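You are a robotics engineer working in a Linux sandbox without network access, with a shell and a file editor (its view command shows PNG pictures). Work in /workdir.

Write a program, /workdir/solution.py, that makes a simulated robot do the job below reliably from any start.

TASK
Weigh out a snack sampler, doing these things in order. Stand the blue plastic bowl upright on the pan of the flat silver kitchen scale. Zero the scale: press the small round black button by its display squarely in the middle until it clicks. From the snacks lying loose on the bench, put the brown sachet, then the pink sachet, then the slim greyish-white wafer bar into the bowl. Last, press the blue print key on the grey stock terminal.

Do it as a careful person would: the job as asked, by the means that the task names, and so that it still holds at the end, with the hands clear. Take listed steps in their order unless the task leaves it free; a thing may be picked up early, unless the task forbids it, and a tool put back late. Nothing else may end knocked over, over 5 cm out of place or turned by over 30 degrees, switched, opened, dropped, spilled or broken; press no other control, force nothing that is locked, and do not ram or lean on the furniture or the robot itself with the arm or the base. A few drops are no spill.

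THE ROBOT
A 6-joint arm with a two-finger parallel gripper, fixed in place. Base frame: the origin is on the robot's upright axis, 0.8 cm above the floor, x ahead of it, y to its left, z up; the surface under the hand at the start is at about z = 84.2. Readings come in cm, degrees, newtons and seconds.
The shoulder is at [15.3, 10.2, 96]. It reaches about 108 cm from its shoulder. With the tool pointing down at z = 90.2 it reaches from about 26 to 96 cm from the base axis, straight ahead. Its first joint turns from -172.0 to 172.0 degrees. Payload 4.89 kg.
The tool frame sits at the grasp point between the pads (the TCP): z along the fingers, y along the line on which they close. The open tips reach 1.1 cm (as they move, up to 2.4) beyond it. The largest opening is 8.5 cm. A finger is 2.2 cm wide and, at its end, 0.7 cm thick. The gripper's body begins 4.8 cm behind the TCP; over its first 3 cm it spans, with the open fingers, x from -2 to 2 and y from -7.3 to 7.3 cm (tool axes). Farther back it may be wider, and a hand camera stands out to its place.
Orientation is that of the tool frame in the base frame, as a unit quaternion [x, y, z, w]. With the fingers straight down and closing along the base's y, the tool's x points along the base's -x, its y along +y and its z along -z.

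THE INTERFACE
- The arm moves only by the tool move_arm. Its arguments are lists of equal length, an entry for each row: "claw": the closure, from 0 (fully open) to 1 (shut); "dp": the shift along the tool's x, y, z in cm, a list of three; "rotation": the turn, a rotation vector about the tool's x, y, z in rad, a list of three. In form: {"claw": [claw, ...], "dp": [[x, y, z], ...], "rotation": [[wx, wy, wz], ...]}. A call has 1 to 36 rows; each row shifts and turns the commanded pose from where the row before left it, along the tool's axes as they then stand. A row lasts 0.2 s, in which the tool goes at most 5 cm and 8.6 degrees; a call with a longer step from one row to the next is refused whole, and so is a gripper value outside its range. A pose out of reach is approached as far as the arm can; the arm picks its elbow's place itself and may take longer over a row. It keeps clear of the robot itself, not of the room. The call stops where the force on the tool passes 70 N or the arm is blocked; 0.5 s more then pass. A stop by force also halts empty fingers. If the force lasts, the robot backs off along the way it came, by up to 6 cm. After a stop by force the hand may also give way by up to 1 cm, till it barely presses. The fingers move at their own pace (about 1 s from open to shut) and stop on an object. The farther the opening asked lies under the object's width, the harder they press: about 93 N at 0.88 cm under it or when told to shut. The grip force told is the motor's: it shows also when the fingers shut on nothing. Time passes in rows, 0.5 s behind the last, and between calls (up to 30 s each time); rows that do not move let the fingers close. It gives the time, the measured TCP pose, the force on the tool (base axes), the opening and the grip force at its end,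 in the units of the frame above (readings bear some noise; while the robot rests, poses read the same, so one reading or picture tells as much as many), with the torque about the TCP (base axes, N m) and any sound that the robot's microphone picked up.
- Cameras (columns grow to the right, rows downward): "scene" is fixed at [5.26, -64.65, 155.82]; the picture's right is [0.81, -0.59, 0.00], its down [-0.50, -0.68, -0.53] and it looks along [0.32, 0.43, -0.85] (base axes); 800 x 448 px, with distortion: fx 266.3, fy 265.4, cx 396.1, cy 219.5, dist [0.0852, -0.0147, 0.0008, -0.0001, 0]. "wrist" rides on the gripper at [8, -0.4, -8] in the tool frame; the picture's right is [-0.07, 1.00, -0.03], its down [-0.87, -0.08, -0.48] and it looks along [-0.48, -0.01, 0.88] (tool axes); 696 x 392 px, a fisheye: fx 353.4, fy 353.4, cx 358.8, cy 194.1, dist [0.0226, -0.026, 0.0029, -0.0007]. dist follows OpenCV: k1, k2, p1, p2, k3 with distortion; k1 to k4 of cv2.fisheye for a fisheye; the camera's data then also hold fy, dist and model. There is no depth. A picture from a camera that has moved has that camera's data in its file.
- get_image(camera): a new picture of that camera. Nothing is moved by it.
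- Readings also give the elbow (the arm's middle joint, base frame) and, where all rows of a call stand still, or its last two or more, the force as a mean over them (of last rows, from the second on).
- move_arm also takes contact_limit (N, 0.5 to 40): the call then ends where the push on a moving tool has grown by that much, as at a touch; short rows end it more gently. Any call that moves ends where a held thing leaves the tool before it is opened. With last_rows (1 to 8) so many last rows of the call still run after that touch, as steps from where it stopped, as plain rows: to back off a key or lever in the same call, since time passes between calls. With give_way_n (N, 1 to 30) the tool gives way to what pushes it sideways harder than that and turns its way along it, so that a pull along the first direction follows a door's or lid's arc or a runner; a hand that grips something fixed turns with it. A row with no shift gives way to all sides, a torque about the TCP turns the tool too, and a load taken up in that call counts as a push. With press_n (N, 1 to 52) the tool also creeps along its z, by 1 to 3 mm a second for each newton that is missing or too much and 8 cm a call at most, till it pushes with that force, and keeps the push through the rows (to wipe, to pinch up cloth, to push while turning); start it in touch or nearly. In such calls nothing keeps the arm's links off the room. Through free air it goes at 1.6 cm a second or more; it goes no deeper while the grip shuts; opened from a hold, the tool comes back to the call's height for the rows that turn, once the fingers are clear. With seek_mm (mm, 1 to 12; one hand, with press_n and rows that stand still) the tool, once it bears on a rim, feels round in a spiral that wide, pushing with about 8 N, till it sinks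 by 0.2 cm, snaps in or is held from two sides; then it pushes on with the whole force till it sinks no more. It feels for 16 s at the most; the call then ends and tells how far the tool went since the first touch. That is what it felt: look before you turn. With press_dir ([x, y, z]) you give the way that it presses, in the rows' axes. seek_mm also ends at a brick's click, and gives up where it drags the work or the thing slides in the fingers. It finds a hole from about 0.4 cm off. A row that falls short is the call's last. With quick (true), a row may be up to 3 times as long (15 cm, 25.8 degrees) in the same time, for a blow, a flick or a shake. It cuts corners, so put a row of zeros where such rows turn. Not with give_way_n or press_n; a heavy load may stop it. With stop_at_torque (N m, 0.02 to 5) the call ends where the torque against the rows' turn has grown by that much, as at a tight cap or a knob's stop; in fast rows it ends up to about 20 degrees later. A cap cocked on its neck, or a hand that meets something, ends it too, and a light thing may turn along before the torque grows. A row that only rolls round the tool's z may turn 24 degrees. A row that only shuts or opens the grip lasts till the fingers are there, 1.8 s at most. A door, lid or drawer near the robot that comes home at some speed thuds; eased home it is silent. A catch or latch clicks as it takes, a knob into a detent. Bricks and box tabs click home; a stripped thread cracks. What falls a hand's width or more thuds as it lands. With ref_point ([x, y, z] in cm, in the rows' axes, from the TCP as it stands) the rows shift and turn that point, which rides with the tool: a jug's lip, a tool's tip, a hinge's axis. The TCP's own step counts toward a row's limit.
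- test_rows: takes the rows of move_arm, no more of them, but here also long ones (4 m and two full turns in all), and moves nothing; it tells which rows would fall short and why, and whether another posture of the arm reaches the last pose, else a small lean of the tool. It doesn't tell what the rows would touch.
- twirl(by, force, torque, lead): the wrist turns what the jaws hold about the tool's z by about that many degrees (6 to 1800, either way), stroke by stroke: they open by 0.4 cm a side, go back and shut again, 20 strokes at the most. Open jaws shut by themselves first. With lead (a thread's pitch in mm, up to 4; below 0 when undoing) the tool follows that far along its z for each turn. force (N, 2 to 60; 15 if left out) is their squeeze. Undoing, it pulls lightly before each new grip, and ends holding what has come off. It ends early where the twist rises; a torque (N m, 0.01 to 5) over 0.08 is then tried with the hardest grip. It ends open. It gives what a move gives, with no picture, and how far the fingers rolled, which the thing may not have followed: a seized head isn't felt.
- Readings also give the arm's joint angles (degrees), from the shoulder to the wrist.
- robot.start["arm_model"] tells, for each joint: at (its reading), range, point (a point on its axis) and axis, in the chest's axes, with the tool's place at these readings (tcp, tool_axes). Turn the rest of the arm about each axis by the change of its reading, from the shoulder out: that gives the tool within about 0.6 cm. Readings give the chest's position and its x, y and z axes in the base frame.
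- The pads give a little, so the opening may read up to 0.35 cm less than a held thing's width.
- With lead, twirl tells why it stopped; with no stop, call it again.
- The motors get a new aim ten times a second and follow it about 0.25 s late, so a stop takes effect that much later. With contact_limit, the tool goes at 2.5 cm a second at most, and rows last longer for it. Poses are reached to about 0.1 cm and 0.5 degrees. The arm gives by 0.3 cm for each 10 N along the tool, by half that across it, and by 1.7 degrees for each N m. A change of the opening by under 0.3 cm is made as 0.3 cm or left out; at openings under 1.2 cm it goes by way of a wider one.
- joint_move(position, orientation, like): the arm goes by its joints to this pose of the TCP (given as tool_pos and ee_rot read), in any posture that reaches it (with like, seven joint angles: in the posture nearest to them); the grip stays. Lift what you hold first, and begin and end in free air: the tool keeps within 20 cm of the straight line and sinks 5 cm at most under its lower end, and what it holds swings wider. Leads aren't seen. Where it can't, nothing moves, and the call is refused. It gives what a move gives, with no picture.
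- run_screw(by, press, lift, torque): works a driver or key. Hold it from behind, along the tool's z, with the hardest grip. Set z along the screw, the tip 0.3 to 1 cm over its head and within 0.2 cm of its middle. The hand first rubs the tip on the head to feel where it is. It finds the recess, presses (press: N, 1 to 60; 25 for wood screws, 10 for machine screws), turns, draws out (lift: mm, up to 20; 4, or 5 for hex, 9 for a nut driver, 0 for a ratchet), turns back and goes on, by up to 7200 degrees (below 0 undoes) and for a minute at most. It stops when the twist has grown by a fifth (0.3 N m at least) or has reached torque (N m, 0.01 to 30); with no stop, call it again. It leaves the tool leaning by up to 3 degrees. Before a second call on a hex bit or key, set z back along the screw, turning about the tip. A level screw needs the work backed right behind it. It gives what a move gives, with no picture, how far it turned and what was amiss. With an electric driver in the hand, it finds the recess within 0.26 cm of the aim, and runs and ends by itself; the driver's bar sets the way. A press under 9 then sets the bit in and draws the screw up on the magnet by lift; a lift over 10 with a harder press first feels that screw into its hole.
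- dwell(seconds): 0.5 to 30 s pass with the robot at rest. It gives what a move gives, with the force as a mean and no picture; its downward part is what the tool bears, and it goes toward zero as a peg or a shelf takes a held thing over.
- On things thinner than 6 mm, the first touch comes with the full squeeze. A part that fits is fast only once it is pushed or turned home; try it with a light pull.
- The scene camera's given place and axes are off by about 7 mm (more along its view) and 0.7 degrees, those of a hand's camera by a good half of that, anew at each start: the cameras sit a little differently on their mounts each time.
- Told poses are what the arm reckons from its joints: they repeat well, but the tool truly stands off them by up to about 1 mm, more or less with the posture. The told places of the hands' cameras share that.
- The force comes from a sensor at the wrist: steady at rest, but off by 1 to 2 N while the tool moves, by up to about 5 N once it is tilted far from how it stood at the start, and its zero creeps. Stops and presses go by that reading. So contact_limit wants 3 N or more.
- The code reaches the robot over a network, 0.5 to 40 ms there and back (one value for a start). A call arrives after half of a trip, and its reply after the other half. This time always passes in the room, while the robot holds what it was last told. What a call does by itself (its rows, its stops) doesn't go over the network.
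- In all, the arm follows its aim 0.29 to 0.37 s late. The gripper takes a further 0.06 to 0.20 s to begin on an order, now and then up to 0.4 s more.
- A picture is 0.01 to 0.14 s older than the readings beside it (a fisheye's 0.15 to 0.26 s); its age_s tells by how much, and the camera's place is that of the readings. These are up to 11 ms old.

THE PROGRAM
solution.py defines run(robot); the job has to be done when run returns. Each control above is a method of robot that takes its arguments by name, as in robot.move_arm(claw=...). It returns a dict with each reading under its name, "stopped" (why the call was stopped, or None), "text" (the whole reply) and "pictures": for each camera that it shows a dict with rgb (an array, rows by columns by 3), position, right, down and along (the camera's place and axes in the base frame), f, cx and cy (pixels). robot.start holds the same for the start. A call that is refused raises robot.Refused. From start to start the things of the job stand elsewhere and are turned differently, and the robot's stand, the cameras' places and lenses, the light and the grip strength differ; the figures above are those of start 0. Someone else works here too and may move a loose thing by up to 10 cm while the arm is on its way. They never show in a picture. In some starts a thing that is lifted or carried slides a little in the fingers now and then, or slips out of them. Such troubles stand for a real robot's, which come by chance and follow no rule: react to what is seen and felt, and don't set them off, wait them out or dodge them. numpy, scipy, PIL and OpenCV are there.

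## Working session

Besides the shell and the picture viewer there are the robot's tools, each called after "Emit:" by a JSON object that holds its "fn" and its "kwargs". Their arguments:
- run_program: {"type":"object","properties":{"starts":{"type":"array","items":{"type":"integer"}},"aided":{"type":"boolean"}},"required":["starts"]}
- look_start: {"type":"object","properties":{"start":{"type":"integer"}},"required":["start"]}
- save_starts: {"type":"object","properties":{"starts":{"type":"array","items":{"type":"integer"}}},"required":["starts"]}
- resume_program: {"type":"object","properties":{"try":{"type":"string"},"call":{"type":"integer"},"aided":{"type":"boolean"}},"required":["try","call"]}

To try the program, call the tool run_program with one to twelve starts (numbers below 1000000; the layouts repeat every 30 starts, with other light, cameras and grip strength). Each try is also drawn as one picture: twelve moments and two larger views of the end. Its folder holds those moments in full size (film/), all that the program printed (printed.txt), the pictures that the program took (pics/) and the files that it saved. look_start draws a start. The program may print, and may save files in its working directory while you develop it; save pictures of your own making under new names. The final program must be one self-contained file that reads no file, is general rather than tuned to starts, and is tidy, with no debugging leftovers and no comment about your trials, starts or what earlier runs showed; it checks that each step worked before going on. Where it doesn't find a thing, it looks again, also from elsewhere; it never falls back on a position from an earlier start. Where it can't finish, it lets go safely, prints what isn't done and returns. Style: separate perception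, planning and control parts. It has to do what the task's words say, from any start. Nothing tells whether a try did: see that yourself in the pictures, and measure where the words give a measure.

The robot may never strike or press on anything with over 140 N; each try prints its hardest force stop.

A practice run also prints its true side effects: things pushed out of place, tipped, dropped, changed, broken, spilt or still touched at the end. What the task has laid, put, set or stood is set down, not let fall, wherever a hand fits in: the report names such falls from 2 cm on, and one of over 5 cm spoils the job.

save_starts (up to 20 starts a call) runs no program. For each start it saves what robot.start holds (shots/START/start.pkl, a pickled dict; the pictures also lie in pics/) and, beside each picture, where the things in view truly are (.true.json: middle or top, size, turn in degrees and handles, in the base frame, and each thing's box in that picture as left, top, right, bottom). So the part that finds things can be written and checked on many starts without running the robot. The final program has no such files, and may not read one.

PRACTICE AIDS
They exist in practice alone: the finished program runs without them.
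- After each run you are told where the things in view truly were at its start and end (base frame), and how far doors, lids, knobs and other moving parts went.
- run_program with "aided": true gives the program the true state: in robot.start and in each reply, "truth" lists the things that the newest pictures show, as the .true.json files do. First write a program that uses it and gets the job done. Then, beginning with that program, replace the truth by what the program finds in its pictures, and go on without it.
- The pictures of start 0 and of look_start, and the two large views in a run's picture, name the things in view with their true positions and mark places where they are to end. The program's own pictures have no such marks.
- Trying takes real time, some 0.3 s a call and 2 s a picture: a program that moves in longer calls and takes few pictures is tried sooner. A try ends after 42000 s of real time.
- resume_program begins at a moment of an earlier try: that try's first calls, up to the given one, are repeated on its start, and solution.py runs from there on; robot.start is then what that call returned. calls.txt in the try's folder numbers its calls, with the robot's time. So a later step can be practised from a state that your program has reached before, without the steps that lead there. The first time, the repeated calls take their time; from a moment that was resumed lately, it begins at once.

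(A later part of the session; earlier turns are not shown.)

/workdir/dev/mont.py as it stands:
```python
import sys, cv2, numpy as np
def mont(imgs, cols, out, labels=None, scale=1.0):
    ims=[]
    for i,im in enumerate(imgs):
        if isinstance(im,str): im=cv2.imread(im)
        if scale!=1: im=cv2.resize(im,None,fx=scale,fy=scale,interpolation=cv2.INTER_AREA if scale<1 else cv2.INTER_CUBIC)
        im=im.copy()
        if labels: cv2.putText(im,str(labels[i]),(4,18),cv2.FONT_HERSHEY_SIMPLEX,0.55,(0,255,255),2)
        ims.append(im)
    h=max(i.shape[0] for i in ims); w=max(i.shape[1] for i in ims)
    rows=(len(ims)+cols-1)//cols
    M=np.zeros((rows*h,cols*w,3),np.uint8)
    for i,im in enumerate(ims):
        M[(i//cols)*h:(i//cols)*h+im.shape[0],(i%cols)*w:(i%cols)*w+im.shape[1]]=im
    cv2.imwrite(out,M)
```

View /workdir/view/sc0.png

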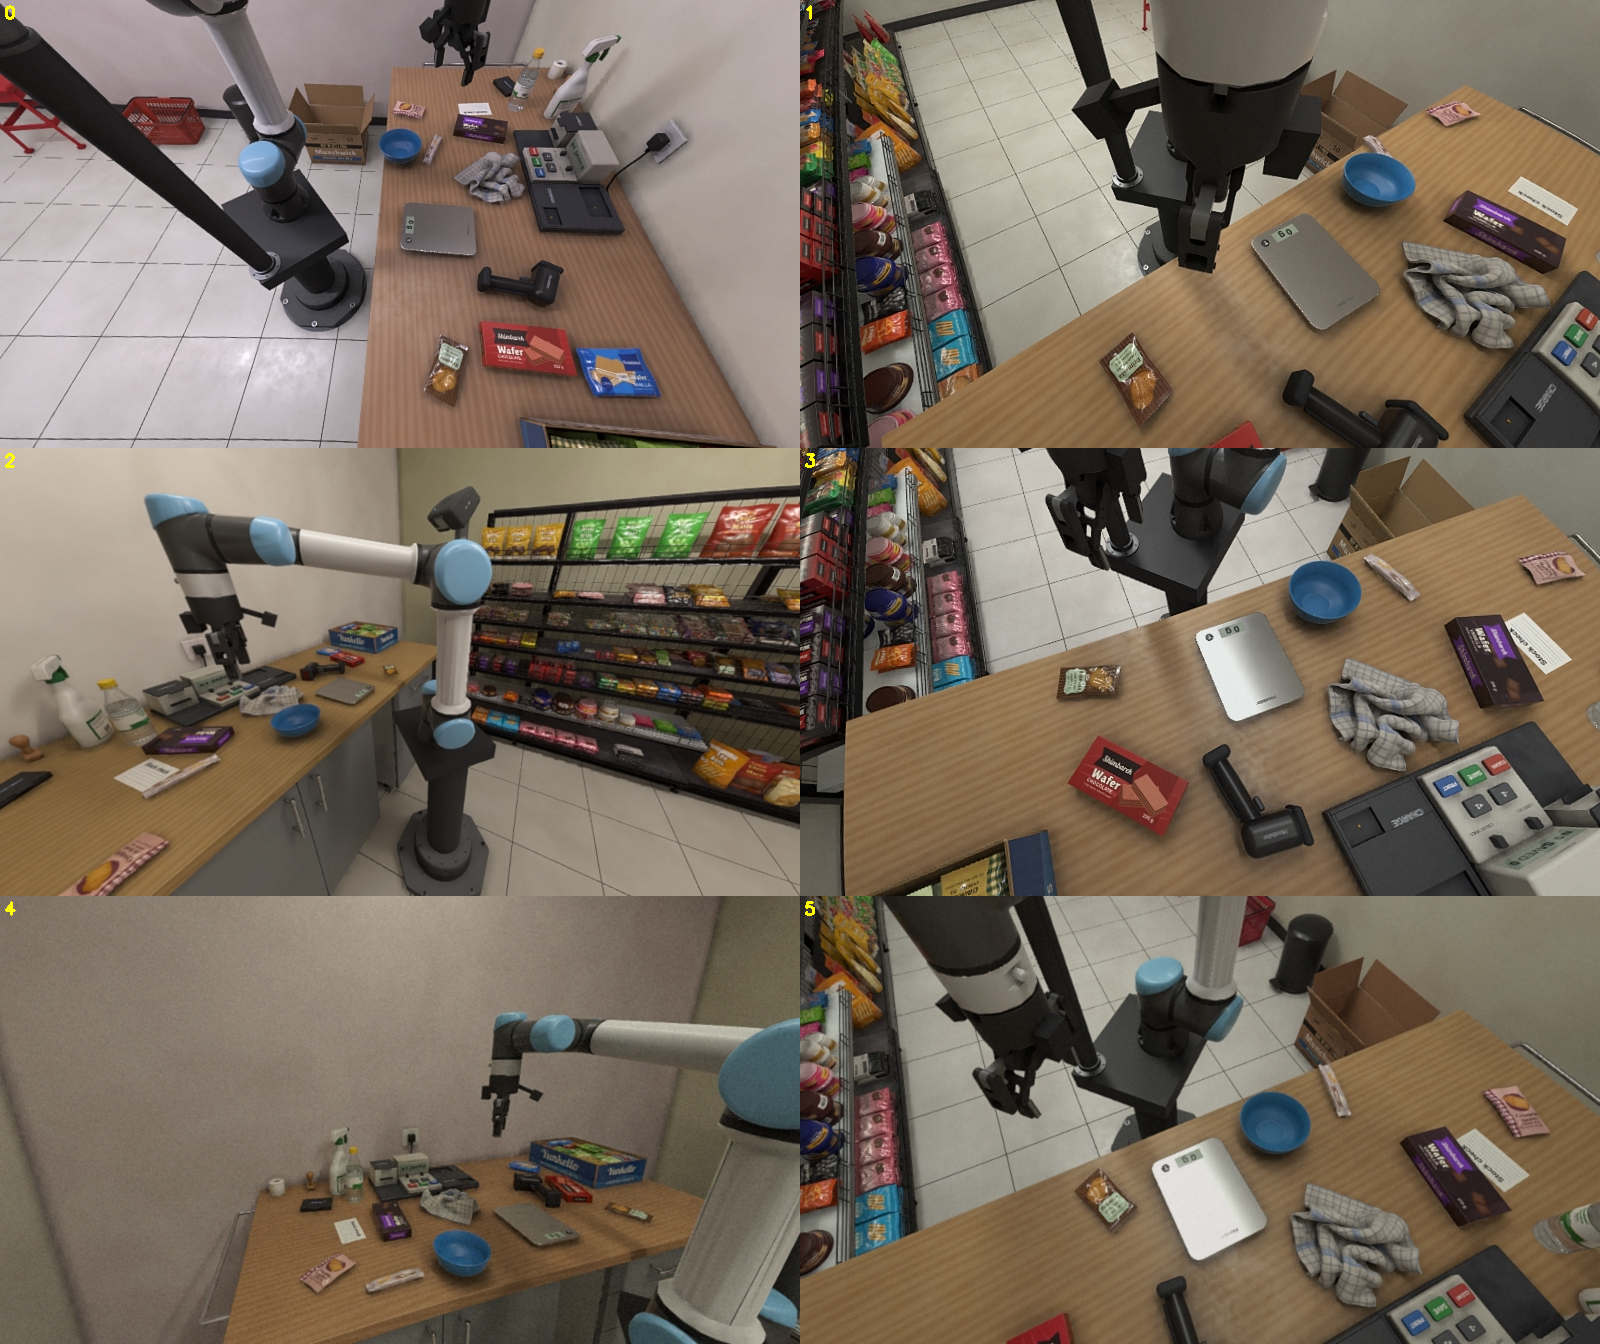

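View /workdir/view/sc2.png

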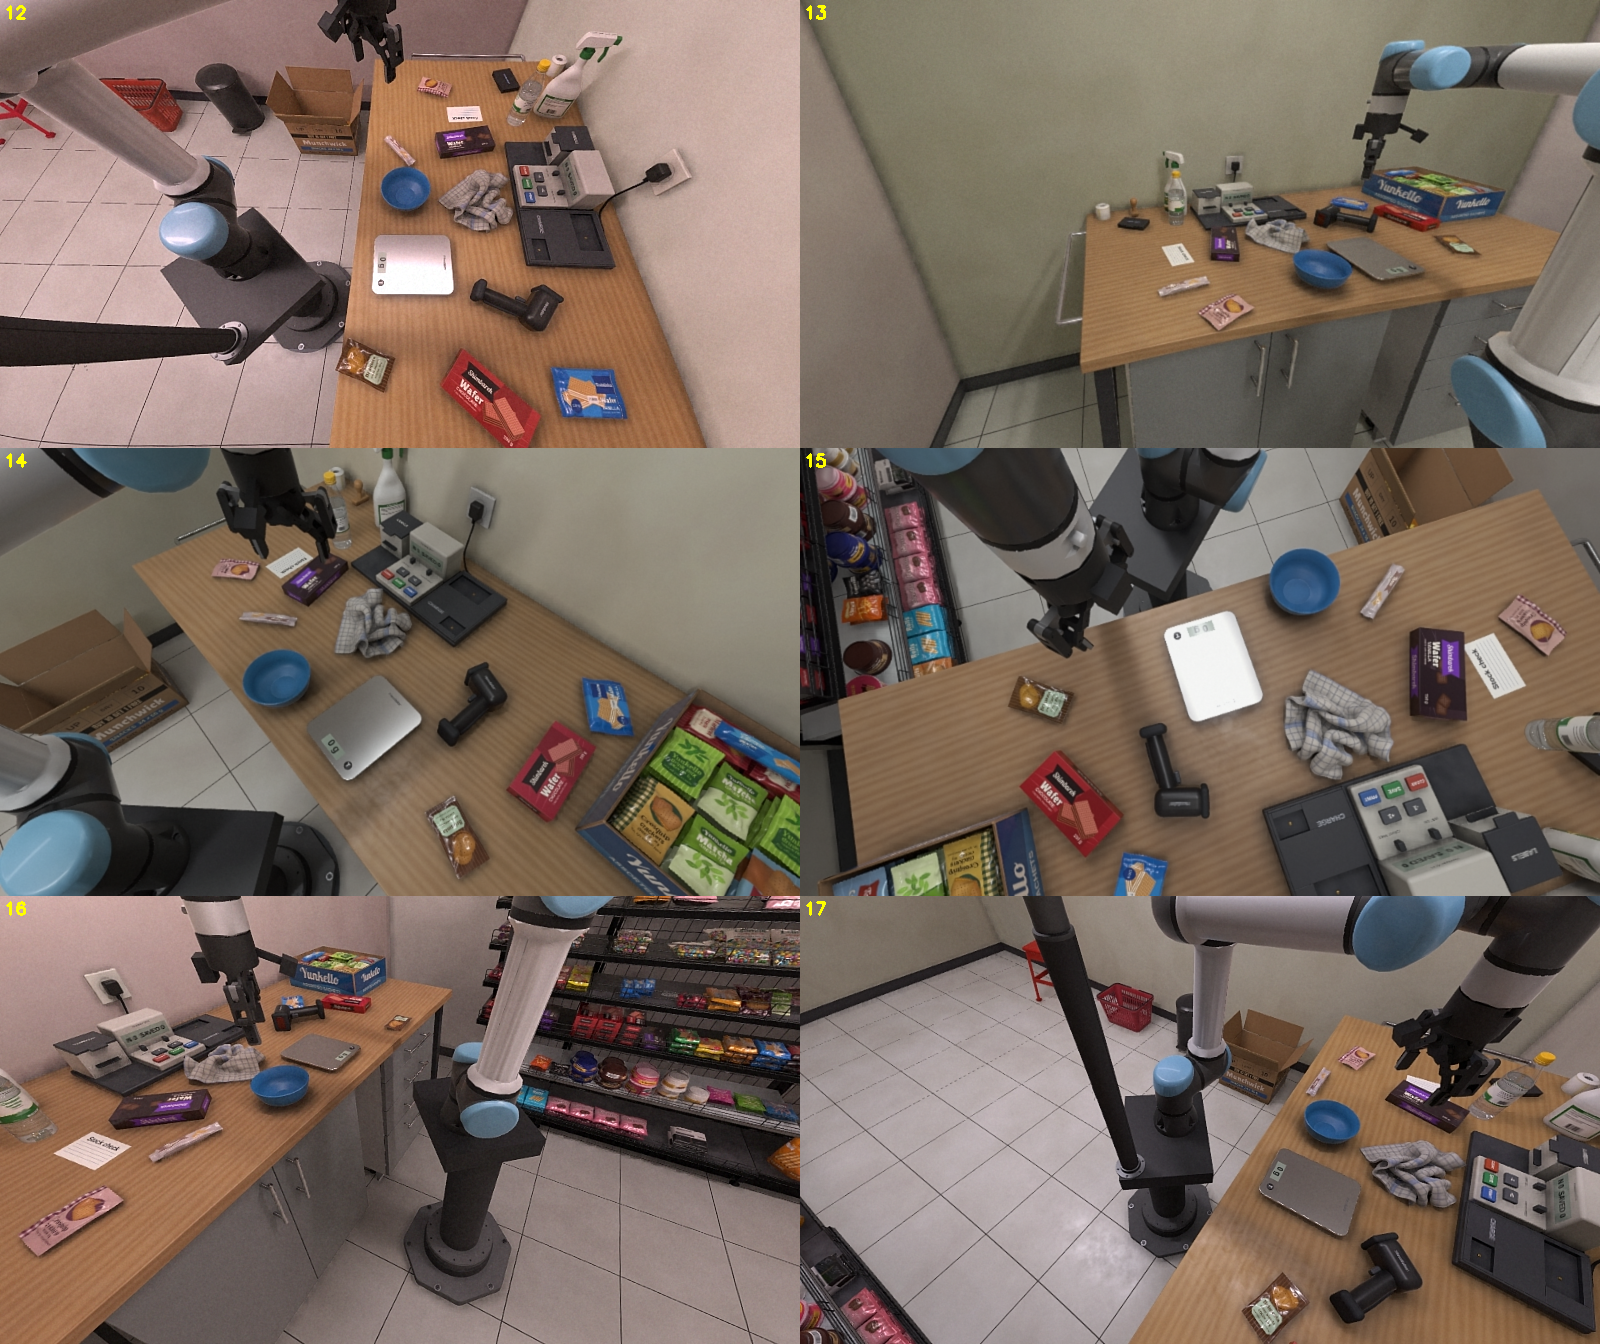

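View /workdir/view/sc4.png

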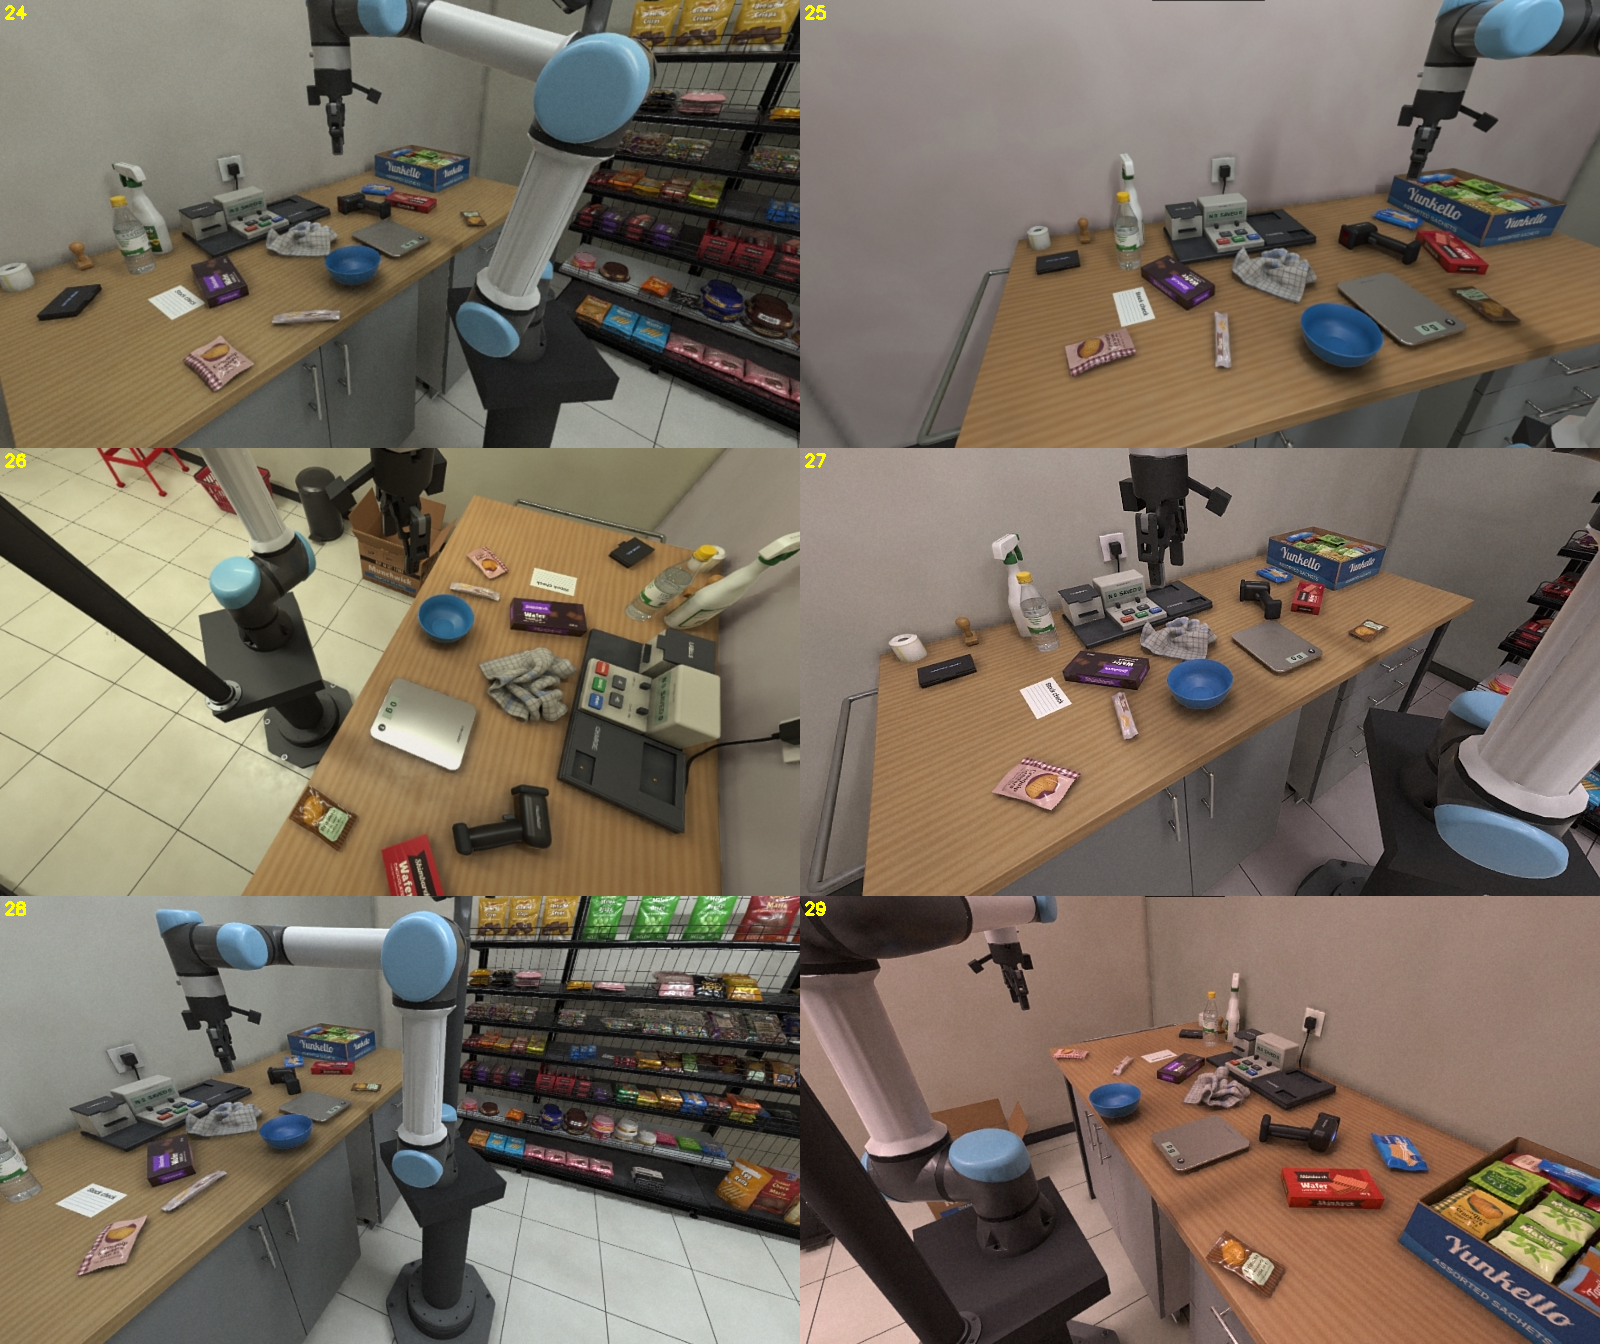

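View /workdir/view/wr1.png

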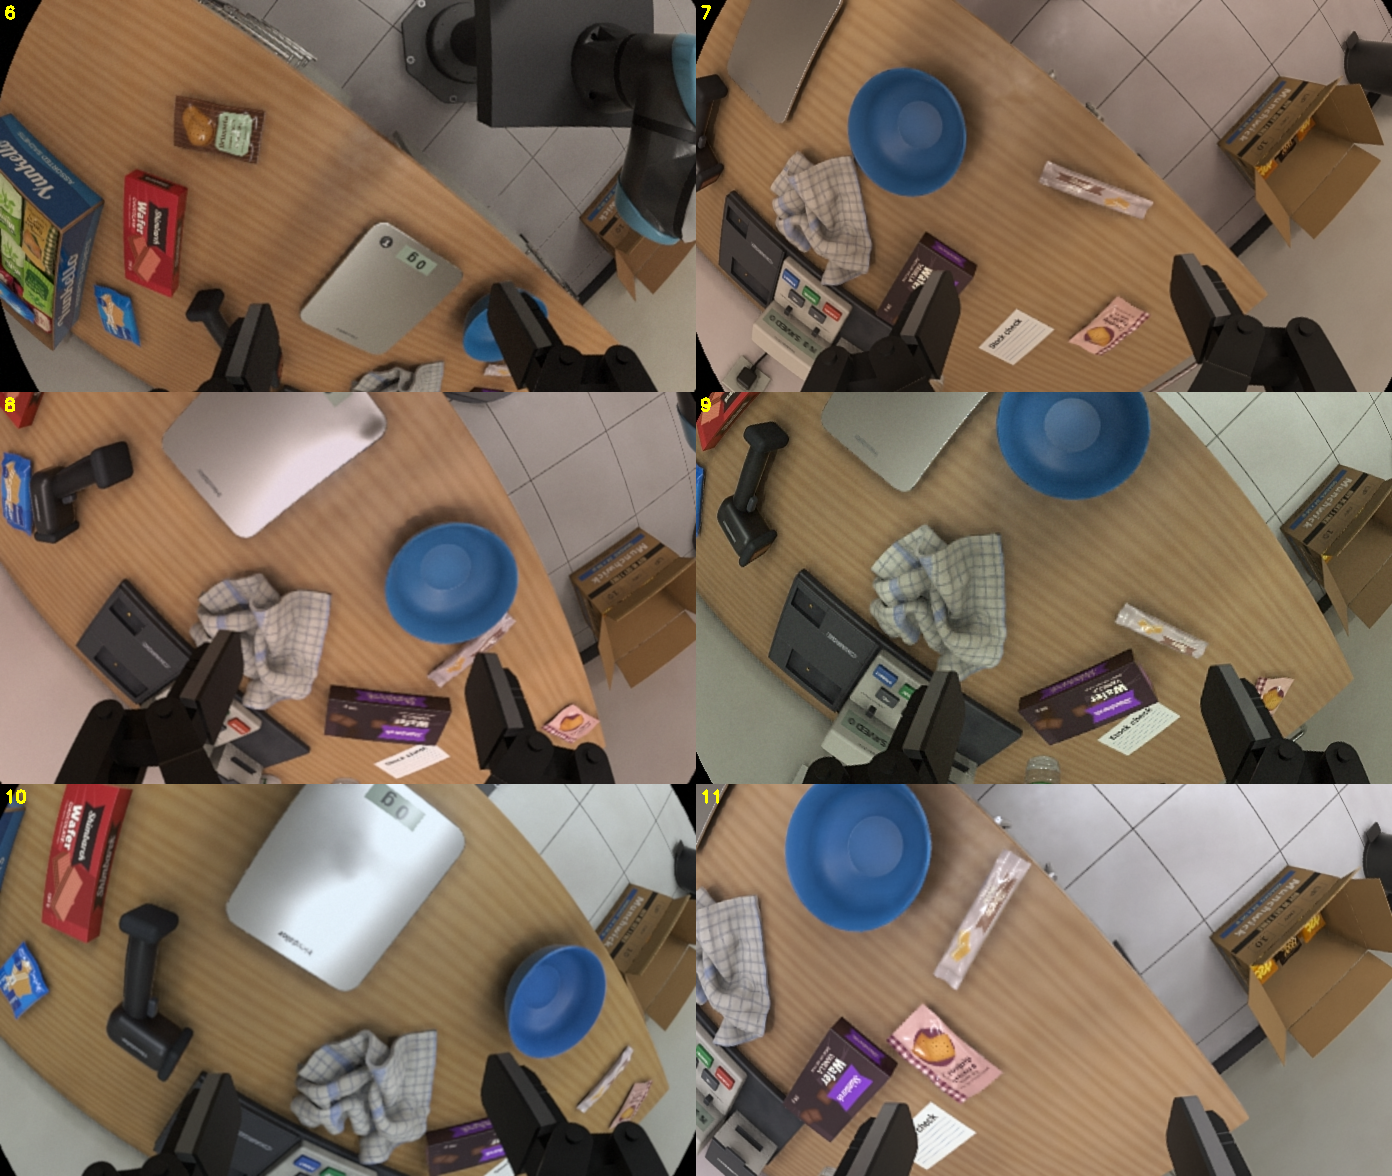

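```bash
cd /workdir; cat > dev/common.py <<'E'
import json,pickle,numpy as np
def load(i):
    s=pickle.load(open(f'/workdir/shots/{i}/start.pkl','rb'))
    t={}
    for c in ('wrist','scene'):
        for x in json.load(open(f'/workdir/shots/{i}/pics/000_{c}.true.json'))['things']: t[x['name']]=x
    return s,t
E
python3 - <<'E'
import sys; sys.path.insert(0,'dev')
from common import *
from scipy.spatial.transform import Rotation as R
np.set_printoptions(precision=2,suppress=True,linewidth=200)
import collections
D=collections.defaultdict(list)
for i in range(40):
    s,t=load(i)
    for n,x in t.items():
        if 'size' in x: D[n].append(x['size']+[x.get('tilt',0)])
    Rt=R.from_quat(s['ee_rot']).as_matrix(); w=s['pictures']['wrist']
    D['campos'].append(Rt.T@(w['position']-np.array(s['tool_pos'])))
    D['camalong'].append(Rt.T@w['along']); D['camright'].append(Rt.T@w['right']); D['f'].append([w['f'],w['cx'],w['cy']]+list(w['rgb'].shape)); D['rot'].append(s['ee_rot']); D['j'].append(s['joint angles']); D['chest'].append(s['chest position'])
    sc=t['kitchen scale']; a=np.radians(sc['yaw']); M=np.array([[np.cos(a),np.sin(a)],[-np.sin(a),np.cos(a)]])
    c=np.array(sc['centre'][:2])
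    D['yaw'].append([sc['yaw']]); D['z'].append(sc['foot_top_z'])
    for n in t:
        p=t[n].get('centre',t[n].get('top'))
        D['rel '+n].append(list(M@(np.array(p[:2])-c))+[p[2]-sc['foot_top_z'][0]])
for k,v in D.items():
    v=np.array(v); print(k,len(v),v.min(0),v.mean(0),v.max(0))
E
```

```text
Traceback (most recent call last):
  File "<stdin>", line 14, in <module>
KeyError: 'kitchen scale'
```

Emit:
{"fn": "look_start", "kwargs": {"start": 39}}

```text
time: 0.0
tool_pos: [45.93, -42.59, 112.73]
ee_rot: [0.001, 1.0, 0.0, -0.001]
wrist_force: [0.0, 0.0, 0.0]
wrist_torque: [0.0, 0.0, 0.0]
grip_width: 8.5
gripper_force: 0.1
joint angles: [-60.1, 10.4, 0.0, 80.9, 91.3, 90.1, -60.0]
elbow: [10.4, -6.3, 137.81]
chest position: [-0.01, 0.0, 95.99]
chest axes: [[1.0, -0.0001, 0.0], [0.0001, 1.0, 0.0], [0.0, 0.0, 1.0]]
pictures: runs/003_start39/pics/000_scene.png, runs/003_start39/pics/000_wrist.png
```

```bash
cd /workdir; python3 - <<'E'
import sys; sys.path.insert(0,'dev')
from common import *
from scipy.spatial.transform import Rotation as R
np.set_printoptions(precision=2,suppress=True,linewidth=200)
import collections
D=collections.defaultdict(list)
for i in range(40):
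    s,t=load(i)
    for n,x in t.items():
        if 'size' in x: D[n].append(x['size']+[x.get('tilt',0)])
    Rt=R.from_quat(s['ee_rot']).as_matrix(); w=s['pictures']['wrist']
    D['campos'].append(Rt.T@(w['position']-np.array(s['tool_pos'])))
    D['camalong'].append(Rt.T@w['along']); D['camright'].append(Rt.T@w['right']); D['f'].append([w['f'],w['cx'],w['cy']]+list(w['rgb'].shape)); D['rot'].append(s['ee_rot']); D['j'].append(s['joint angles']); D['chest'].append(s['chest position'])
    sc=t['kitchen scale pan']; a=np.radians(sc['yaw']); M=np.array([[np.cos(a),np.sin(a)],[-np.sin(a),np.cos(a)]])
    c=np.array(sc['top'][:2]); z0=t['plastic bowl']['foot_top_z'][0]
    D['yaw'].append([sc['yaw']]); D['z'].append([z0])
    for n in t:
        p=t[n].get('centre',t[n].get('top'))
        D['rel '+n].append(list(M@(np.array(p[:2])-c))+[p[2]-z0])
for k,v in D.items():
    v=np.array(v); print(k,len(v),v.min(0),v.mean(0),v.max(0))
print(np.array(D['yaw']).ravel())
E
```

```text
plastic bowl 40 [15.  14.6  6.1  0. ] [15.  14.6  6.1  0. ] [15.  14.6  6.1  0. ]
kitchen scale pan 40 [14.6 14.   0. ] [14.6 14.   0. ] [14.6 14.   0. ]
cocoa biscuit sachet 40 [ 6.8 12.3  1.7  0. ] [ 6.8 12.3  1.7  0. ] [ 6.8 12.3  1.7  0. ]
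sugar cracker sachet 40 [ 7.6 12.3  1.7  0. ] [ 7.6 12.3  1.7  0. ] [ 7.6 12.3  1.7  0. ]
coconut wafer bar 40 [ 2.8 14.8  1.8  0. ] [ 2.8 14.8  1.8  0. ] [ 2.8 14.8  1.8  0. ]
kitchen scale 30 [17.  22.   1.8  0. ] [17.  22.   1.8  0. ] [17.  22.   1.8  0. ]
campos 40 [ 7.44 -0.57 -8.38] [ 8.03 -0.02 -8.05] [ 8.46  0.63 -7.7 ]
camalong 40 [-0.5  -0.07  0.86] [-0.42 -0.    0.9 ] [-0.35  0.06  0.94]
camright 40 [-0.11  0.99 -0.1 ] [-0.01  1.   -0.  ] [0.1  1.   0.09]
f 40 [334.4 327.1 184.2 392.  696.    3. ] [362.07 347.99 195.62 392.   696.     3.  ] [394.7 366.3 207.8 392.  696.    3. ]
rot 40 [-0.  1. -0. -0.] [-0.  1. -0. -0.] [0. 1. 0. 0.]
j 40 [-99.  -13.    0.   77.   74.9  89.9 -99. ] [-55.38  -2.17   0.    87.26  85.1   90.   -55.39] [ 51.8  10.4   0.  105.4  93.6  90.1  51.7]
chest 40 [-0.02 -0.02 95.98] [ 0. -0. 96.] [ 0.02  0.02 96.02]
yaw 40 [-141.] [-133.12] [-97.]
z 40 [84.] [84.89] [85.9]
rel plastic bowl 40 [-33.03 -16.31   3.  ] [-24.39  -9.2    3.06] [-17.78  -4.03   3.1 ]
rel kitchen scale pan 40 [0.  0.  1.8] [0.  0.  1.8] [0.  0.  1.8]
rel kitchen scale tare button 40 [  5.37 -10.5    1.9 ] [  5.51 -10.4    1.91] [  5.61 -10.32   2.  ]
rel cocoa biscuit sachet 40 [ 16.56 -16.36   0.8 ] [31.07 -7.92  0.84] [42.76  0.9   0.9 ]
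rel sugar cracker sachet 40 [-75.94 -19.35   0.8 ] [-66.45  -4.13   0.84] [-50.92  10.11   0.9 ]
rel coconut wafer bar 40 [-61.59 -17.57   0.9 ] [-44.43  -5.74   0.9 ] [-28.12   9.6    0.9 ]
rel print key 40 [-23.28  30.02   4.3 ] [-20.56  32.12   4.31] [-18.72  34.18   4.4 ]
rel checked cloth 16 [-21.34  16.12   2.  ] [-19.96  17.95   2.01] [-19.02  19.78   2.1 ]
rel kitchen scale 30 [-0.04 -1.91  0.9 ] [ 0.01 -1.81  0.9 ] [ 0.09 -1.77  0.9 ]
chocolate wafer box 11 [ 9.2 19.   3.2  0. ] [ 9.2 19.   3.2  0. ] [ 9.2 19.   3.2  0. ]
barcode scanner 17 [13.8 18.1  6.6  0. ] [13.8 18.1  6.6  0. ] [13.8 18.1  6.6  0. ]
rel scanner trigger 17 [ 7.99 15.27  3.3 ] [12.44 20.98  3.3 ] [15.83 25.24  3.3 ]
rel chocolate wafer box 11 [28.4   9.99  1.6 ] [31.88 14.98  1.6 ] [35.44 22.22  1.6 ]
rel barcode scanner 17 [ 8.84 14.43  3.3 ] [12.97 19.25  3.3 ] [15.62 23.19  3.3 ]
vanilla wafer box 9 [ 9.2 19.   3.2  0. ] [ 9.2 19.   3.2  0. ] [ 9.2 19.   3.2  0. ]
rel vanilla wafer box 9 [-48.2  11.    1.6] [-44.31  14.8    1.6 ] [-40.8  18.7   1.6]
rel save key 2 [-24.75  32.54   4.3 ] [-24.59  32.98   4.3 ] [-24.44  33.42   4.3 ]
cheese cracker sachet 1 [ 7.6 12.3  1.7  0. ] [ 7.6 12.3  1.7  0. ] [ 7.6 12.3  1.7  0. ]
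rel cheese cracker sachet 1 [48.16 24.96  6.4 ] [48.16 24.96  6.4 ] [48.16 24.96  6.4 ]
rel plus key 1 [-22.27  36.6    4.3 ] [-22.27  36.6    4.3 ] [-22.27  36.6    4.3 ]
rel clear key 1 [-29.56  32.62   4.3 ] [-29.56  32.62   4.3 ] [-29.56  32.62   4.3 ]
rel minus key 1 [-27.3   36.62   4.3 ] [-27.3   36.62   4.3 ] [-27.3   36.62   4.3 ]
[-132. -137. -138. -134. -137. -132. -130. -135. -139. -134. -129. -139. -137. -131. -135. -135. -129. -127. -133. -141. -128. -127. -133. -131. -141. -127. -134. -134. -141.  -97. -132. -137. -138.
 -134. -137. -132. -130. -135. -139. -134.]
```

View /workdir/runs/003_start39/pics/000_scene.png

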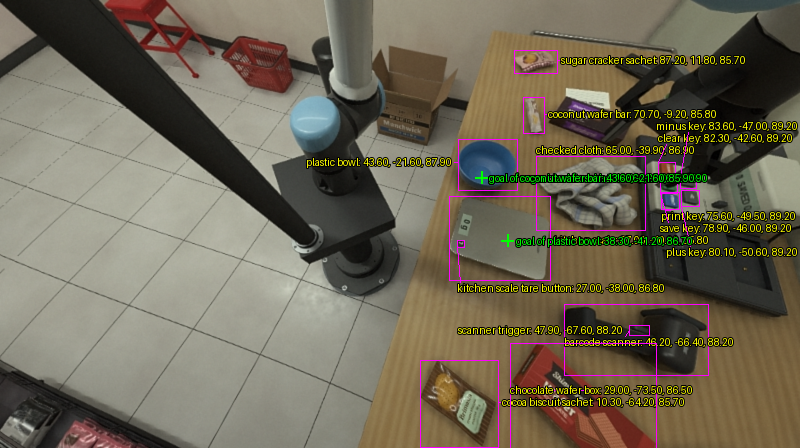

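```bash
cd /workdir; cat > dev/lib0.py <<'E'
import numpy as np, cv2, pickle, time
from scipy.spatial.transform import Rotation as Rot
np.set_printoptions(precision=2,suppress=True,linewidth=200)
DOWN=np.diag([-1.,1.,-1.])
def rz(deg): return Rot.from_euler('z',deg,degrees=True).as_matrix()
def attitude(yaw,pitch=0,roll=0):
    return rz(yaw)@DOWN@Rot.from_euler('y',pitch,degrees=True).as_matrix()@Rot.from_euler('x',roll,degrees=True).as_matrix()
def wrap(a,p=360): return (a+p/2)%p-p/2
def unit(deg): return np.array([np.cos(np.radians(deg)),np.sin(np.radians(deg)),0])
def reach(w): return 1.05+np.sqrt(5.715**2-(w/2-0.49)**2)-4.30
class Arm:
    def __init__(s,robot):
        s.r=robot; s.truth={}; s.note(robot.start); s.claw=1-min(8.5,s.last['grip_width'])/8.5; s.shots=[]
    def note(s,r):
        for t in r.get('truth',[]) if isinstance(r.get('truth',[]),list) else r['truth']['things']: s.truth[t['name']]=t
        if 'tool_pos' in r:
            s.last=r; s.p=np.array(r['tool_pos']); s.R=Rot.from_quat(r['ee_rot']).as_matrix()
        return r
    def rows(s,p,R,step=4.5,turn=8.0):
        p=np.array(p,float); w=Rot.from_matrix(s.R.T@R).as_rotvec()
        n=max(1,int(np.ceil(max(np.linalg.norm(p-s.p)/step,np.degrees(np.linalg.norm(w))/turn))))
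        return [((s.R@Rot.from_rotvec(w*k/n).as_matrix()).T@(p-s.p)/n).tolist() for k in range(n)],[(w/n).tolist()]*n
    def go(s,p,R=None,step=4.5,turn=8.0,**kw):
        dp,ro=s.rows(p,s.R if R is None else R,step,turn)
        for i in range(0,len(dp),36):
            r=s.note(s.r.move_arm(claw=[s.claw]*len(dp[i:i+36]),dp=dp[i:i+36],rotation=ro[i:i+36],**kw))
            if r['stopped']: break
        return r
    def grip(s,w,n=1):
        c=1-w/8.5
        cl=list(np.linspace(s.claw,c,n+1)[1:]); s.claw=c
        return s.note(s.r.move_arm(claw=cl,dp=[[0,0,0]]*n,rotation=[[0,0,0]]*n))
    def look(s,cam='wrist',tag=''):
        r=s.note(s.r.get_image(camera=cam)); s.shots.append(dict(tag=tag,cam=cam,pic=r['pictures'][cam],p=s.p,R=s.R,w=s.last['grip_width'],truth=dict(s.truth))); return r
    def show(s,tag):
        r=s.last; print(tag,'t',r['time'],s.p,'F',r['wrist_force'],'T',r['wrist_torque'],'w',r['grip_width'],r['gripper_force'],r['stopped'] or '',r.get('sound',''))
    def save(s): pickle.dump(s.shots,open('shots.pkl','wb'))
E
cat > dev/e1.py <<'E'
def run(robot):
    a=Arm(robot); T=a.truth
    print(type(robot.start.get('truth')), [m for m in dir(robot) if m[0]!='_'])
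    for w in (7.5,6,4,2,1,0,8.5):
        r=a.grip(w); a.show(f'grip {w}')
    print(r['text'], r.keys(), r['pictures'].keys())
    z0=T['plastic bowl']['foot_top_z'][0]
    for n in ('plastic bowl','kitchen scale tare button','print key','cocoa biscuit sachet','coconut wafer bar','sugar cracker sachet'):
        c=np.array(T[n]['centre']); az=np.degrees(np.arctan2(c[1],c[0]))
        a.go(a.p*[1,1,0]+[0,0,z0+22])
        a.go([c[0],c[1],z0+22],attitude(az)); a.show(n); r=a.look(tag=n)
        a.go([c[0],c[1],c[2]+8],attitude(az)); a.show(n); r=a.look(tag=n)
    print(r['text'], r.keys())
    a.go(a.p*[1,1,0]+[0,0,z0+22])
    a.go([40,-30,z0+25],attitude(-40))
    c=np.array(T['plastic bowl']['centre'])
    a.go(c+[0,-17,12],attitude(90,-30)); a.look(tag='side')
    a.go([40,-30,z0+25],attitude(-40))
    cam=robot.start['pictures']['scene']['position']
    for tgt in (cam+[0,0,-15],cam*0.7+[0,0,25]):
        dp,ro=a.rows(tgt,attitude(-70)); print(robot.test_rows(claw=[0]*len(dp),dp=dp,rotation=ro))
    dp,ro=a.rows([99,10,z0+20],attitude(0)); print(robot.test_rows(claw=[0]*len(dp),dp=dp,rotation=ro))
    a.save()
E
cat dev/lib0.py dev/e1.py > solution.py
```

```text
(no output)
```

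Emit:
{"fn": "run_program", "kwargs": {"starts": [0], "aided": true}}

```text
start 0: the program ran to its end; ended at 59 s after 45 calls; force stops 0; side effects: none; picture: runs/004_start0/film.png
truly, at the start (base frame, cm): plastic bowl middle [48.7, -7.2, 87.2], turned -127.0 degrees; kitchen scale pan top [40.3, -40.9, 86.0], turned -132.0 degrees; kitchen scale tare button middle [28.9, -38.1, 86.1], slid to -0.0 (shut 0.0, open 0.2); cocoa biscuit sachet middle [16.3, -68.9, 85.0], turned 121.0 degrees; sugar cracker sachet middle [66.6, 10.7, 85.0], turned 36.0 degrees; coconut wafer bar middle [60.0, -12.6, 85.1], turned -59.0 degrees; print key middle [77.9, -44.6, 88.5], slid to -0.0 (shut 0.0, open 0.3); checked cloth middle [66.4, -36.0, 86.2], its own corners [[73.3, -44.1, 84.4], [61.7, -45.0, 84.5], [56.8, -27.5, 84.4], [77.9, -36.3, 88.6]], 36% lying open; kitchen scale middle [39.0, -39.7, 85.1], turned -132.0 degrees
truly, at the end (base frame, cm): plastic bowl middle [48.7, -7.2, 87.2], turned -127.0 degrees; kitchen scale pan top [40.3, -40.9, 86.0], turned -132.0 degrees; kitchen scale tare button middle [28.9, -38.1, 86.1], slid to -0.0 (shut 0.0, open 0.2); cocoa biscuit sachet middle [16.3, -68.9, 85.0], turned 121.0 degrees; sugar cracker sachet middle [66.6, 10.7, 85.0], turned 36.0 degrees; coconut wafer bar middle [60.0, -12.6, 85.1], turned -59.0 degrees; print key middle [77.9, -44.6, 88.5], slid to -0.0 (shut 0.0, open 0.3); kitchen scale middle [39.0, -39.7, 85.1], turned -132.0 degrees; checked cloth middle [66.4, -36.0, 86.2], its own corners [[73.3, -44.1, 84.4], [61.7, -45.0, 84.5], [56.8, -27.5, 84.4], [77.9, -36.3, 88.6]], 36% lying open; scanner trigger middle [45.9, -65.6, 87.5], slid to -0.0 (shut 0.0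, open 0.4); barcode scanner middle [44.4, -64.3, 87.5], turned -154.0 degrees
truly, parts that move: kitchen scale tare button slides from 0 (shut) to 2 (open) mm: -0 at the start, -0 to -0 on the way, -0 at the end; print key slides from 0 (shut) to 3 (open) mm: -0 at the start, -0 to -0 on the way, -0 at the end; save key slides from 0 (shut) to 3 (open) mm: -0 at the start, -0 to -0 on the way, -0 at the end; clear key slides from 0 (shut) to 3 (open) mm: -0 at the start, -0 to -0 on the way, -0 at the end; plus key slides from 0 (shut) to 3 (open) mm: -0 at the start, -0 to -0 on the way, -0 at the end; minus key slides from 0 (shut) to 3 (open) mm: -0 at the start, -0 to -0 on the way, -0 at the end; scanner trigger slides from 0 (shut) to 4 (open) mm: -0 at the start, -0 to -0 on the way, -0 at the end; terminal mode slider slides from 0 (shut) to 16 (open) mm: 0 at the start, 0 to 0 on the way, 0 at the end
, 'shut_open': [0.0, 0.4]}, {'name': 'barcode scanner', 'centre': [44.4, -64.3, 87.5], 'size': [13.8, 18.1, 6.6], 'yaw': -154.0, 'tilt': 0, 'foot_top_z': [84.2, 90.8], 'handles': [[41.7, -64.4, 87.5]]}], 'pictures': {}}
{'stopped': None, 'text': 'would fall short: row 15, 16 (row 15: joint 3 at its end (1 is at the shoulder); short by 4.3 cm and 2.0 degrees; no clear posture reaches the last pose from here; it does with the tool turned by [0.0, -30.0, 0.0] degrees about the base axes)', 'would fall short': 'row 15, 16 (row 15: joint 3 at its end (1 is at the shoulder); short by 4.3 cm and 2.0 degrees; no clear posture reaches the last pose from here; it does with the tool turned by [0.0, -30.0, 0.0] degrees about the base axes)', 'truth': [{'name': 'plastic bowl', 'centre': [48.7, -7.2, 87.2], 'size': [15.0, 14.6, 6.1], 'yaw': -127.0, 'tilt': 0, 'foot_top_z':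 [84.2, 90.3]}, {'name': 'kitchen scale pan', 'top': [40.3, -40.9, 86.0], 'size': [14.6, 14.0], 'yaw': -132.0}, {'name': 'kitchen scale tare button', 'centre': [28.9, -38.1, 86.1], 'handles': [[28.9, -38.1, 86.2]], 'moves': 'slides', 'axis': [0.0, 0.0, -1.0], 'now': -0.0, 'shut_open': [0.0, 0.2]}, {'name': 'cocoa biscuit sachet', 'centre': [16.3, -68.9, 85.0], 'size': [6.8, 12.3, 1.7], 'yaw': 121.0, 'tilt': 0, 'foot_top_z': [84.2, 85.9]}, {'name': 'sugar cracker sachet', 'centre': [66.6, 10.7, 85.0], 'size': [7.6, 12.3, 1.7], 'yaw': 36.0, 'tilt': 0, 'foot_top_z': [84.2, 85.9]}, {'name': 'coconut wafer bar', 'centre': [60.0, -12.6, 85.1], 'size': [2.8, 14.8, 1.8], 'yaw': -59.0, 'tilt': 0, 'foot_top_z': [84.2, 86.0]}, {'name': 'print key', 'centre': [77.9, -44.6, 88.5], 'moves': 'slides', 'axis': [0.0, 0.0, -1.0], 'now': -0.0, 'shut_open': [0.0, 0.3]}, {'name': 'kitchen scale', 'centre': [39.0, -39.7, 85.1], 'size': [17.0, 22.0, 1.8], 'yaw': -132.0, 'tilt': 0, 'foot_top_z': [84.2, 86.0]}, {'name': 'checked cloth', 'centre': [66.4, -36.0, 86.2], 'corners': [[58.1, -41.0, 84.8], [73.3, -44.1, 84.4], [76.2, -29.2, 85.6], [56.8, -27.5, 84.4]], 'top_z': 90.3, 'own_corners': [[73.3, -44.1, 84.4], [61.7, -45.0, 84.5], [56.8, -27.5, 84.4], [77.9, -36.3, 88.6]], 'lies_open': 0.36}, {'name': 'scanner trigger', 'centre': [45.9, -65.6, 87.5], 'moves': 'slides', 'axis': [-0.9, -0.44, 0.0], 'now': -0.0, 'shut_open': [0.0, 0.4]}, {'name': 'barcode scanner', 'centre': [44.4, -64.3, 87.5], 'size': [13.8, 18.1, 6.6], 'yaw': -154.0, 'tilt': 0, 'foot_top_z': [84.2, 90.8], 'handles': [[41.7, -64.4, 87.5]]}], 'pictures': {}}
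```

```bash
cd /workdir; ls runs/004_start0 runs/004_start0/pics | head -40; cut -c1-420 runs/004_start0/printed.txt; python3 - <<'E'
import sys; sys.path.insert(0,'dev')
from mont import *
import pickle
S=pickle.load(open('runs/004_start0/shots.pkl','rb'))
mont([S[i]['pic']['rgb'][...,::-1] for i in (1,3,5,7,9,11,12,2)],2,'view/a.png')
E
```

```text
runs/004_start0:
calls.txt
film
film.png
pics
printed.txt
shots.pkl
solution.py

runs/004_start0/pics:
000_scene.json
000_scene.png
000_wrist.json
000_wrist.png
012_wrist.json
012_wrist.png
014_wrist.json
014_wrist.png
018_wrist.json
018_wrist.png
020_wrist.json
020_wrist.png
024_wrist.json
024_wrist.png
026_wrist.json
026_wrist.png
030_wrist.json
030_wrist.png
032_wrist.json
032_wrist.png
036_wrist.json
036_wrist.png
038_wrist.json
038_wrist.png
042_wrist.json
042_wrist.png
044_wrist.json
044_wrist.png
049_wrist.json
049_wrist.png
<class 'list'> ['Refused', 'start']
grip 7.5 t 1.0 [ 51.09 -23.08 121.5 ] F [0.1, -0.2, 0.2] T [0.02, -0.01, 0.0] w 7.51 0.0  
grip 6 t 2.2 [ 51.09 -23.08 121.5 ] F [-0.2, 0.2, 0.3] T [-0.02, -0.03, -0.01] w 6.05 0.1  
grip 4 t 3.5 [ 51.09 -23.08 121.5 ] F [0.0, -0.2, 0.2] T [0.02, -0.02, 0.0] w 4.03 0.1  
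grip 2 t 4.7 [ 51.09 -23.08 121.5 ] F [0.2, 0.2, 0.1] T [-0.03, 0.02, -0.01] w 2.04 0.0  
grip 1 t 5.7 [ 51.09 -23.08 121.5 ] F [0.1, 0.0, -0.4] T [0.0, 0.0, 0.0] w 1.03 0.0  
grip 0 t 6.7 [ 51.09 -23.08 121.5 ] F [0.0, 0.0, 0.1] T [0.0, 0.0, 0.0] w 0.0 73.5  
grip 8.5 t 8.7 [ 51.09 -23.08 121.5 ] F [0.0, 0.0, -0.1] T [-0.01, -0.01, 0.0] w 8.52 0.1  
time: 8.7
tool_pos: [51.09, -23.08, 121.5]
ee_rot: [0.0, 1.0, 0.0, 0.0]
wrist_force: [0.0, 0.0, -0.1]
mean force: [0.03, -0.04, -0.09]
wrist_torque: [-0.01, -0.01, 0.0]
grip_width: 8.52
gripper_force: 0.1
joint angles: [-42.4, 0.5, 0.0, 78.9, 79.4, 90.0, -42.4]
elbow: [6.68, 0.3, 138.5]
joints allow a turn about the tool's z of: [210.0, -130.0]
chest position: [-0.01, -0.02, 96.01]
chest axes: [[1.0, 0.0, 0.0], [0.0, 1.0, 0.0], [0.0, 0.0, 1.0]] dict_keys(['stopped', 'text', 'time', 'tool_pos', 'ee_rot', 'wrist_force', 'mean force', 'wrist_torque', 'grip_width', 'gripper_force', 'joint angles', 'elbow', "joints allow a turn about the tool's z of", 'chest position', 'chest axes', 'truth', 'pictures']) dict_keys([])
plastic bowl t 11.7 [ 48.69  -7.2  106.21] F [-0.1, -0.7, -0.1] T [0.1, -0.04, 0.02] w 8.52 0.0  
plastic bowl t 12.9 [48.77 -7.26 95.2 ] F [0.2, -0.4, 0.1] T [0.03, 0.02, 0.0] w 8.52 0.0  
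kitchen scale tare button t 16.7 [ 28.84 -38.09 106.17] F [0.2, -0.3, -0.3] T [0.04, 0.02, 0.0] w 8.52 0.1  
kitchen scale tare button t 17.9 [ 28.9  -38.05  94.19] F [0.2, -0.3, -0.1] T [0.03, 0.02, 0.01] w 8.52 0.2  
print key t 22.9 [ 77.87 -44.7  106.1 ] F [0.1, 0.2, -0.5] T [-0.03, 0.01, 0.02] w 8.52 0.1  
print key t 24.3 [ 77.93 -44.61  96.49] F [0.0, -0.2, -0.1] T [0.03, -0.01, -0.01] w 8.52 0.1  
cocoa biscuit sachet t 30.8 [ 16.43 -68.86 106.46] F [0.2, 0.1, -0.5] T [-0.03, 0.01, 0.0] w 8.52 0.0  
cocoa biscuit sachet t 32.9 [ 16.2  -68.82  93.02] F [0.4, -0.6, -0.3] T [0.1, 0.05, 0.0] w 8.52 0.0  
coconut wafer bar t 38.8 [ 59.91 -12.54 106.14] F [0.3, -0.4, -0.8] T [0.06, 0.03, 0.0] w 8.52 0.0  
coconut wafer bar t 40.9 [ 60.03 -12.63  93.12] F [0.7, 0.2, 0.3] T [-0.02, 0.09, 0.0] w 8.52 0.1  
sugar cracker sachet t 44.8 [ 66.56  10.68 106.04] F [-0.1, -0.6, -0.3] T [0.08, -0.03, 0.0] w 8.52 0.1  
sugar cracker sachet t 46.9 [66.58 10.73 92.94] F [0.0, -0.2, -0.2] T [0.03, -0.03, 0.01] w 8.52 0.2  
taken dict_keys(['stopped', 'text', 'taken', 'truth', 'pictures'])
{'stopped': None, 'text': 'would fall short: row 12, 13 (row 12: joint 3 at its end (1 is at the shoulder); short by 2.4 cm and 1.0 degrees; no clear posture reaches the last pose from here; it does with the tool turned by [-27.0, 13.0, 0.0] degrees about the base axes)', 'would fall short': 'row 12, 13 (row 12: joint 3 at its end (1 is at the shoulder); short by 2.4 cm and 1.0 degrees; no clear posture reaches the l
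{'stopped': None, 'text': "would fall short: row 8, 9, 10, 11 (row 8: the arm would meet the robot's body; short by 2.5 cm and 2.0 degrees; no clear posture reaches the last pose from here; it does with the tool turned by [13.0, 27.0, 0.0] degrees about the base axes)", 'would fall short': "row 8, 9, 10, 11 (row 8: the arm would meet the robot's body; short by 2.5 cm and 2.0 degrees; no clear posture reaches the last
{'stopped': None, 'text': 'would fall short: row 15, 16 (row 15: joint 3 at its end (1 is at the shoulder); short by 4.3 cm and 2.0 degrees; no clear posture reaches the last pose from here; it does with the tool turned by [0.0, -30.0, 0.0] degrees about the base axes)', 'would fall short': 'row 15, 16 (row 15: joint 3 at its end (1 is at the shoulder); short by 4.3 cm and 2.0 degrees; no clear posture reaches the la
```

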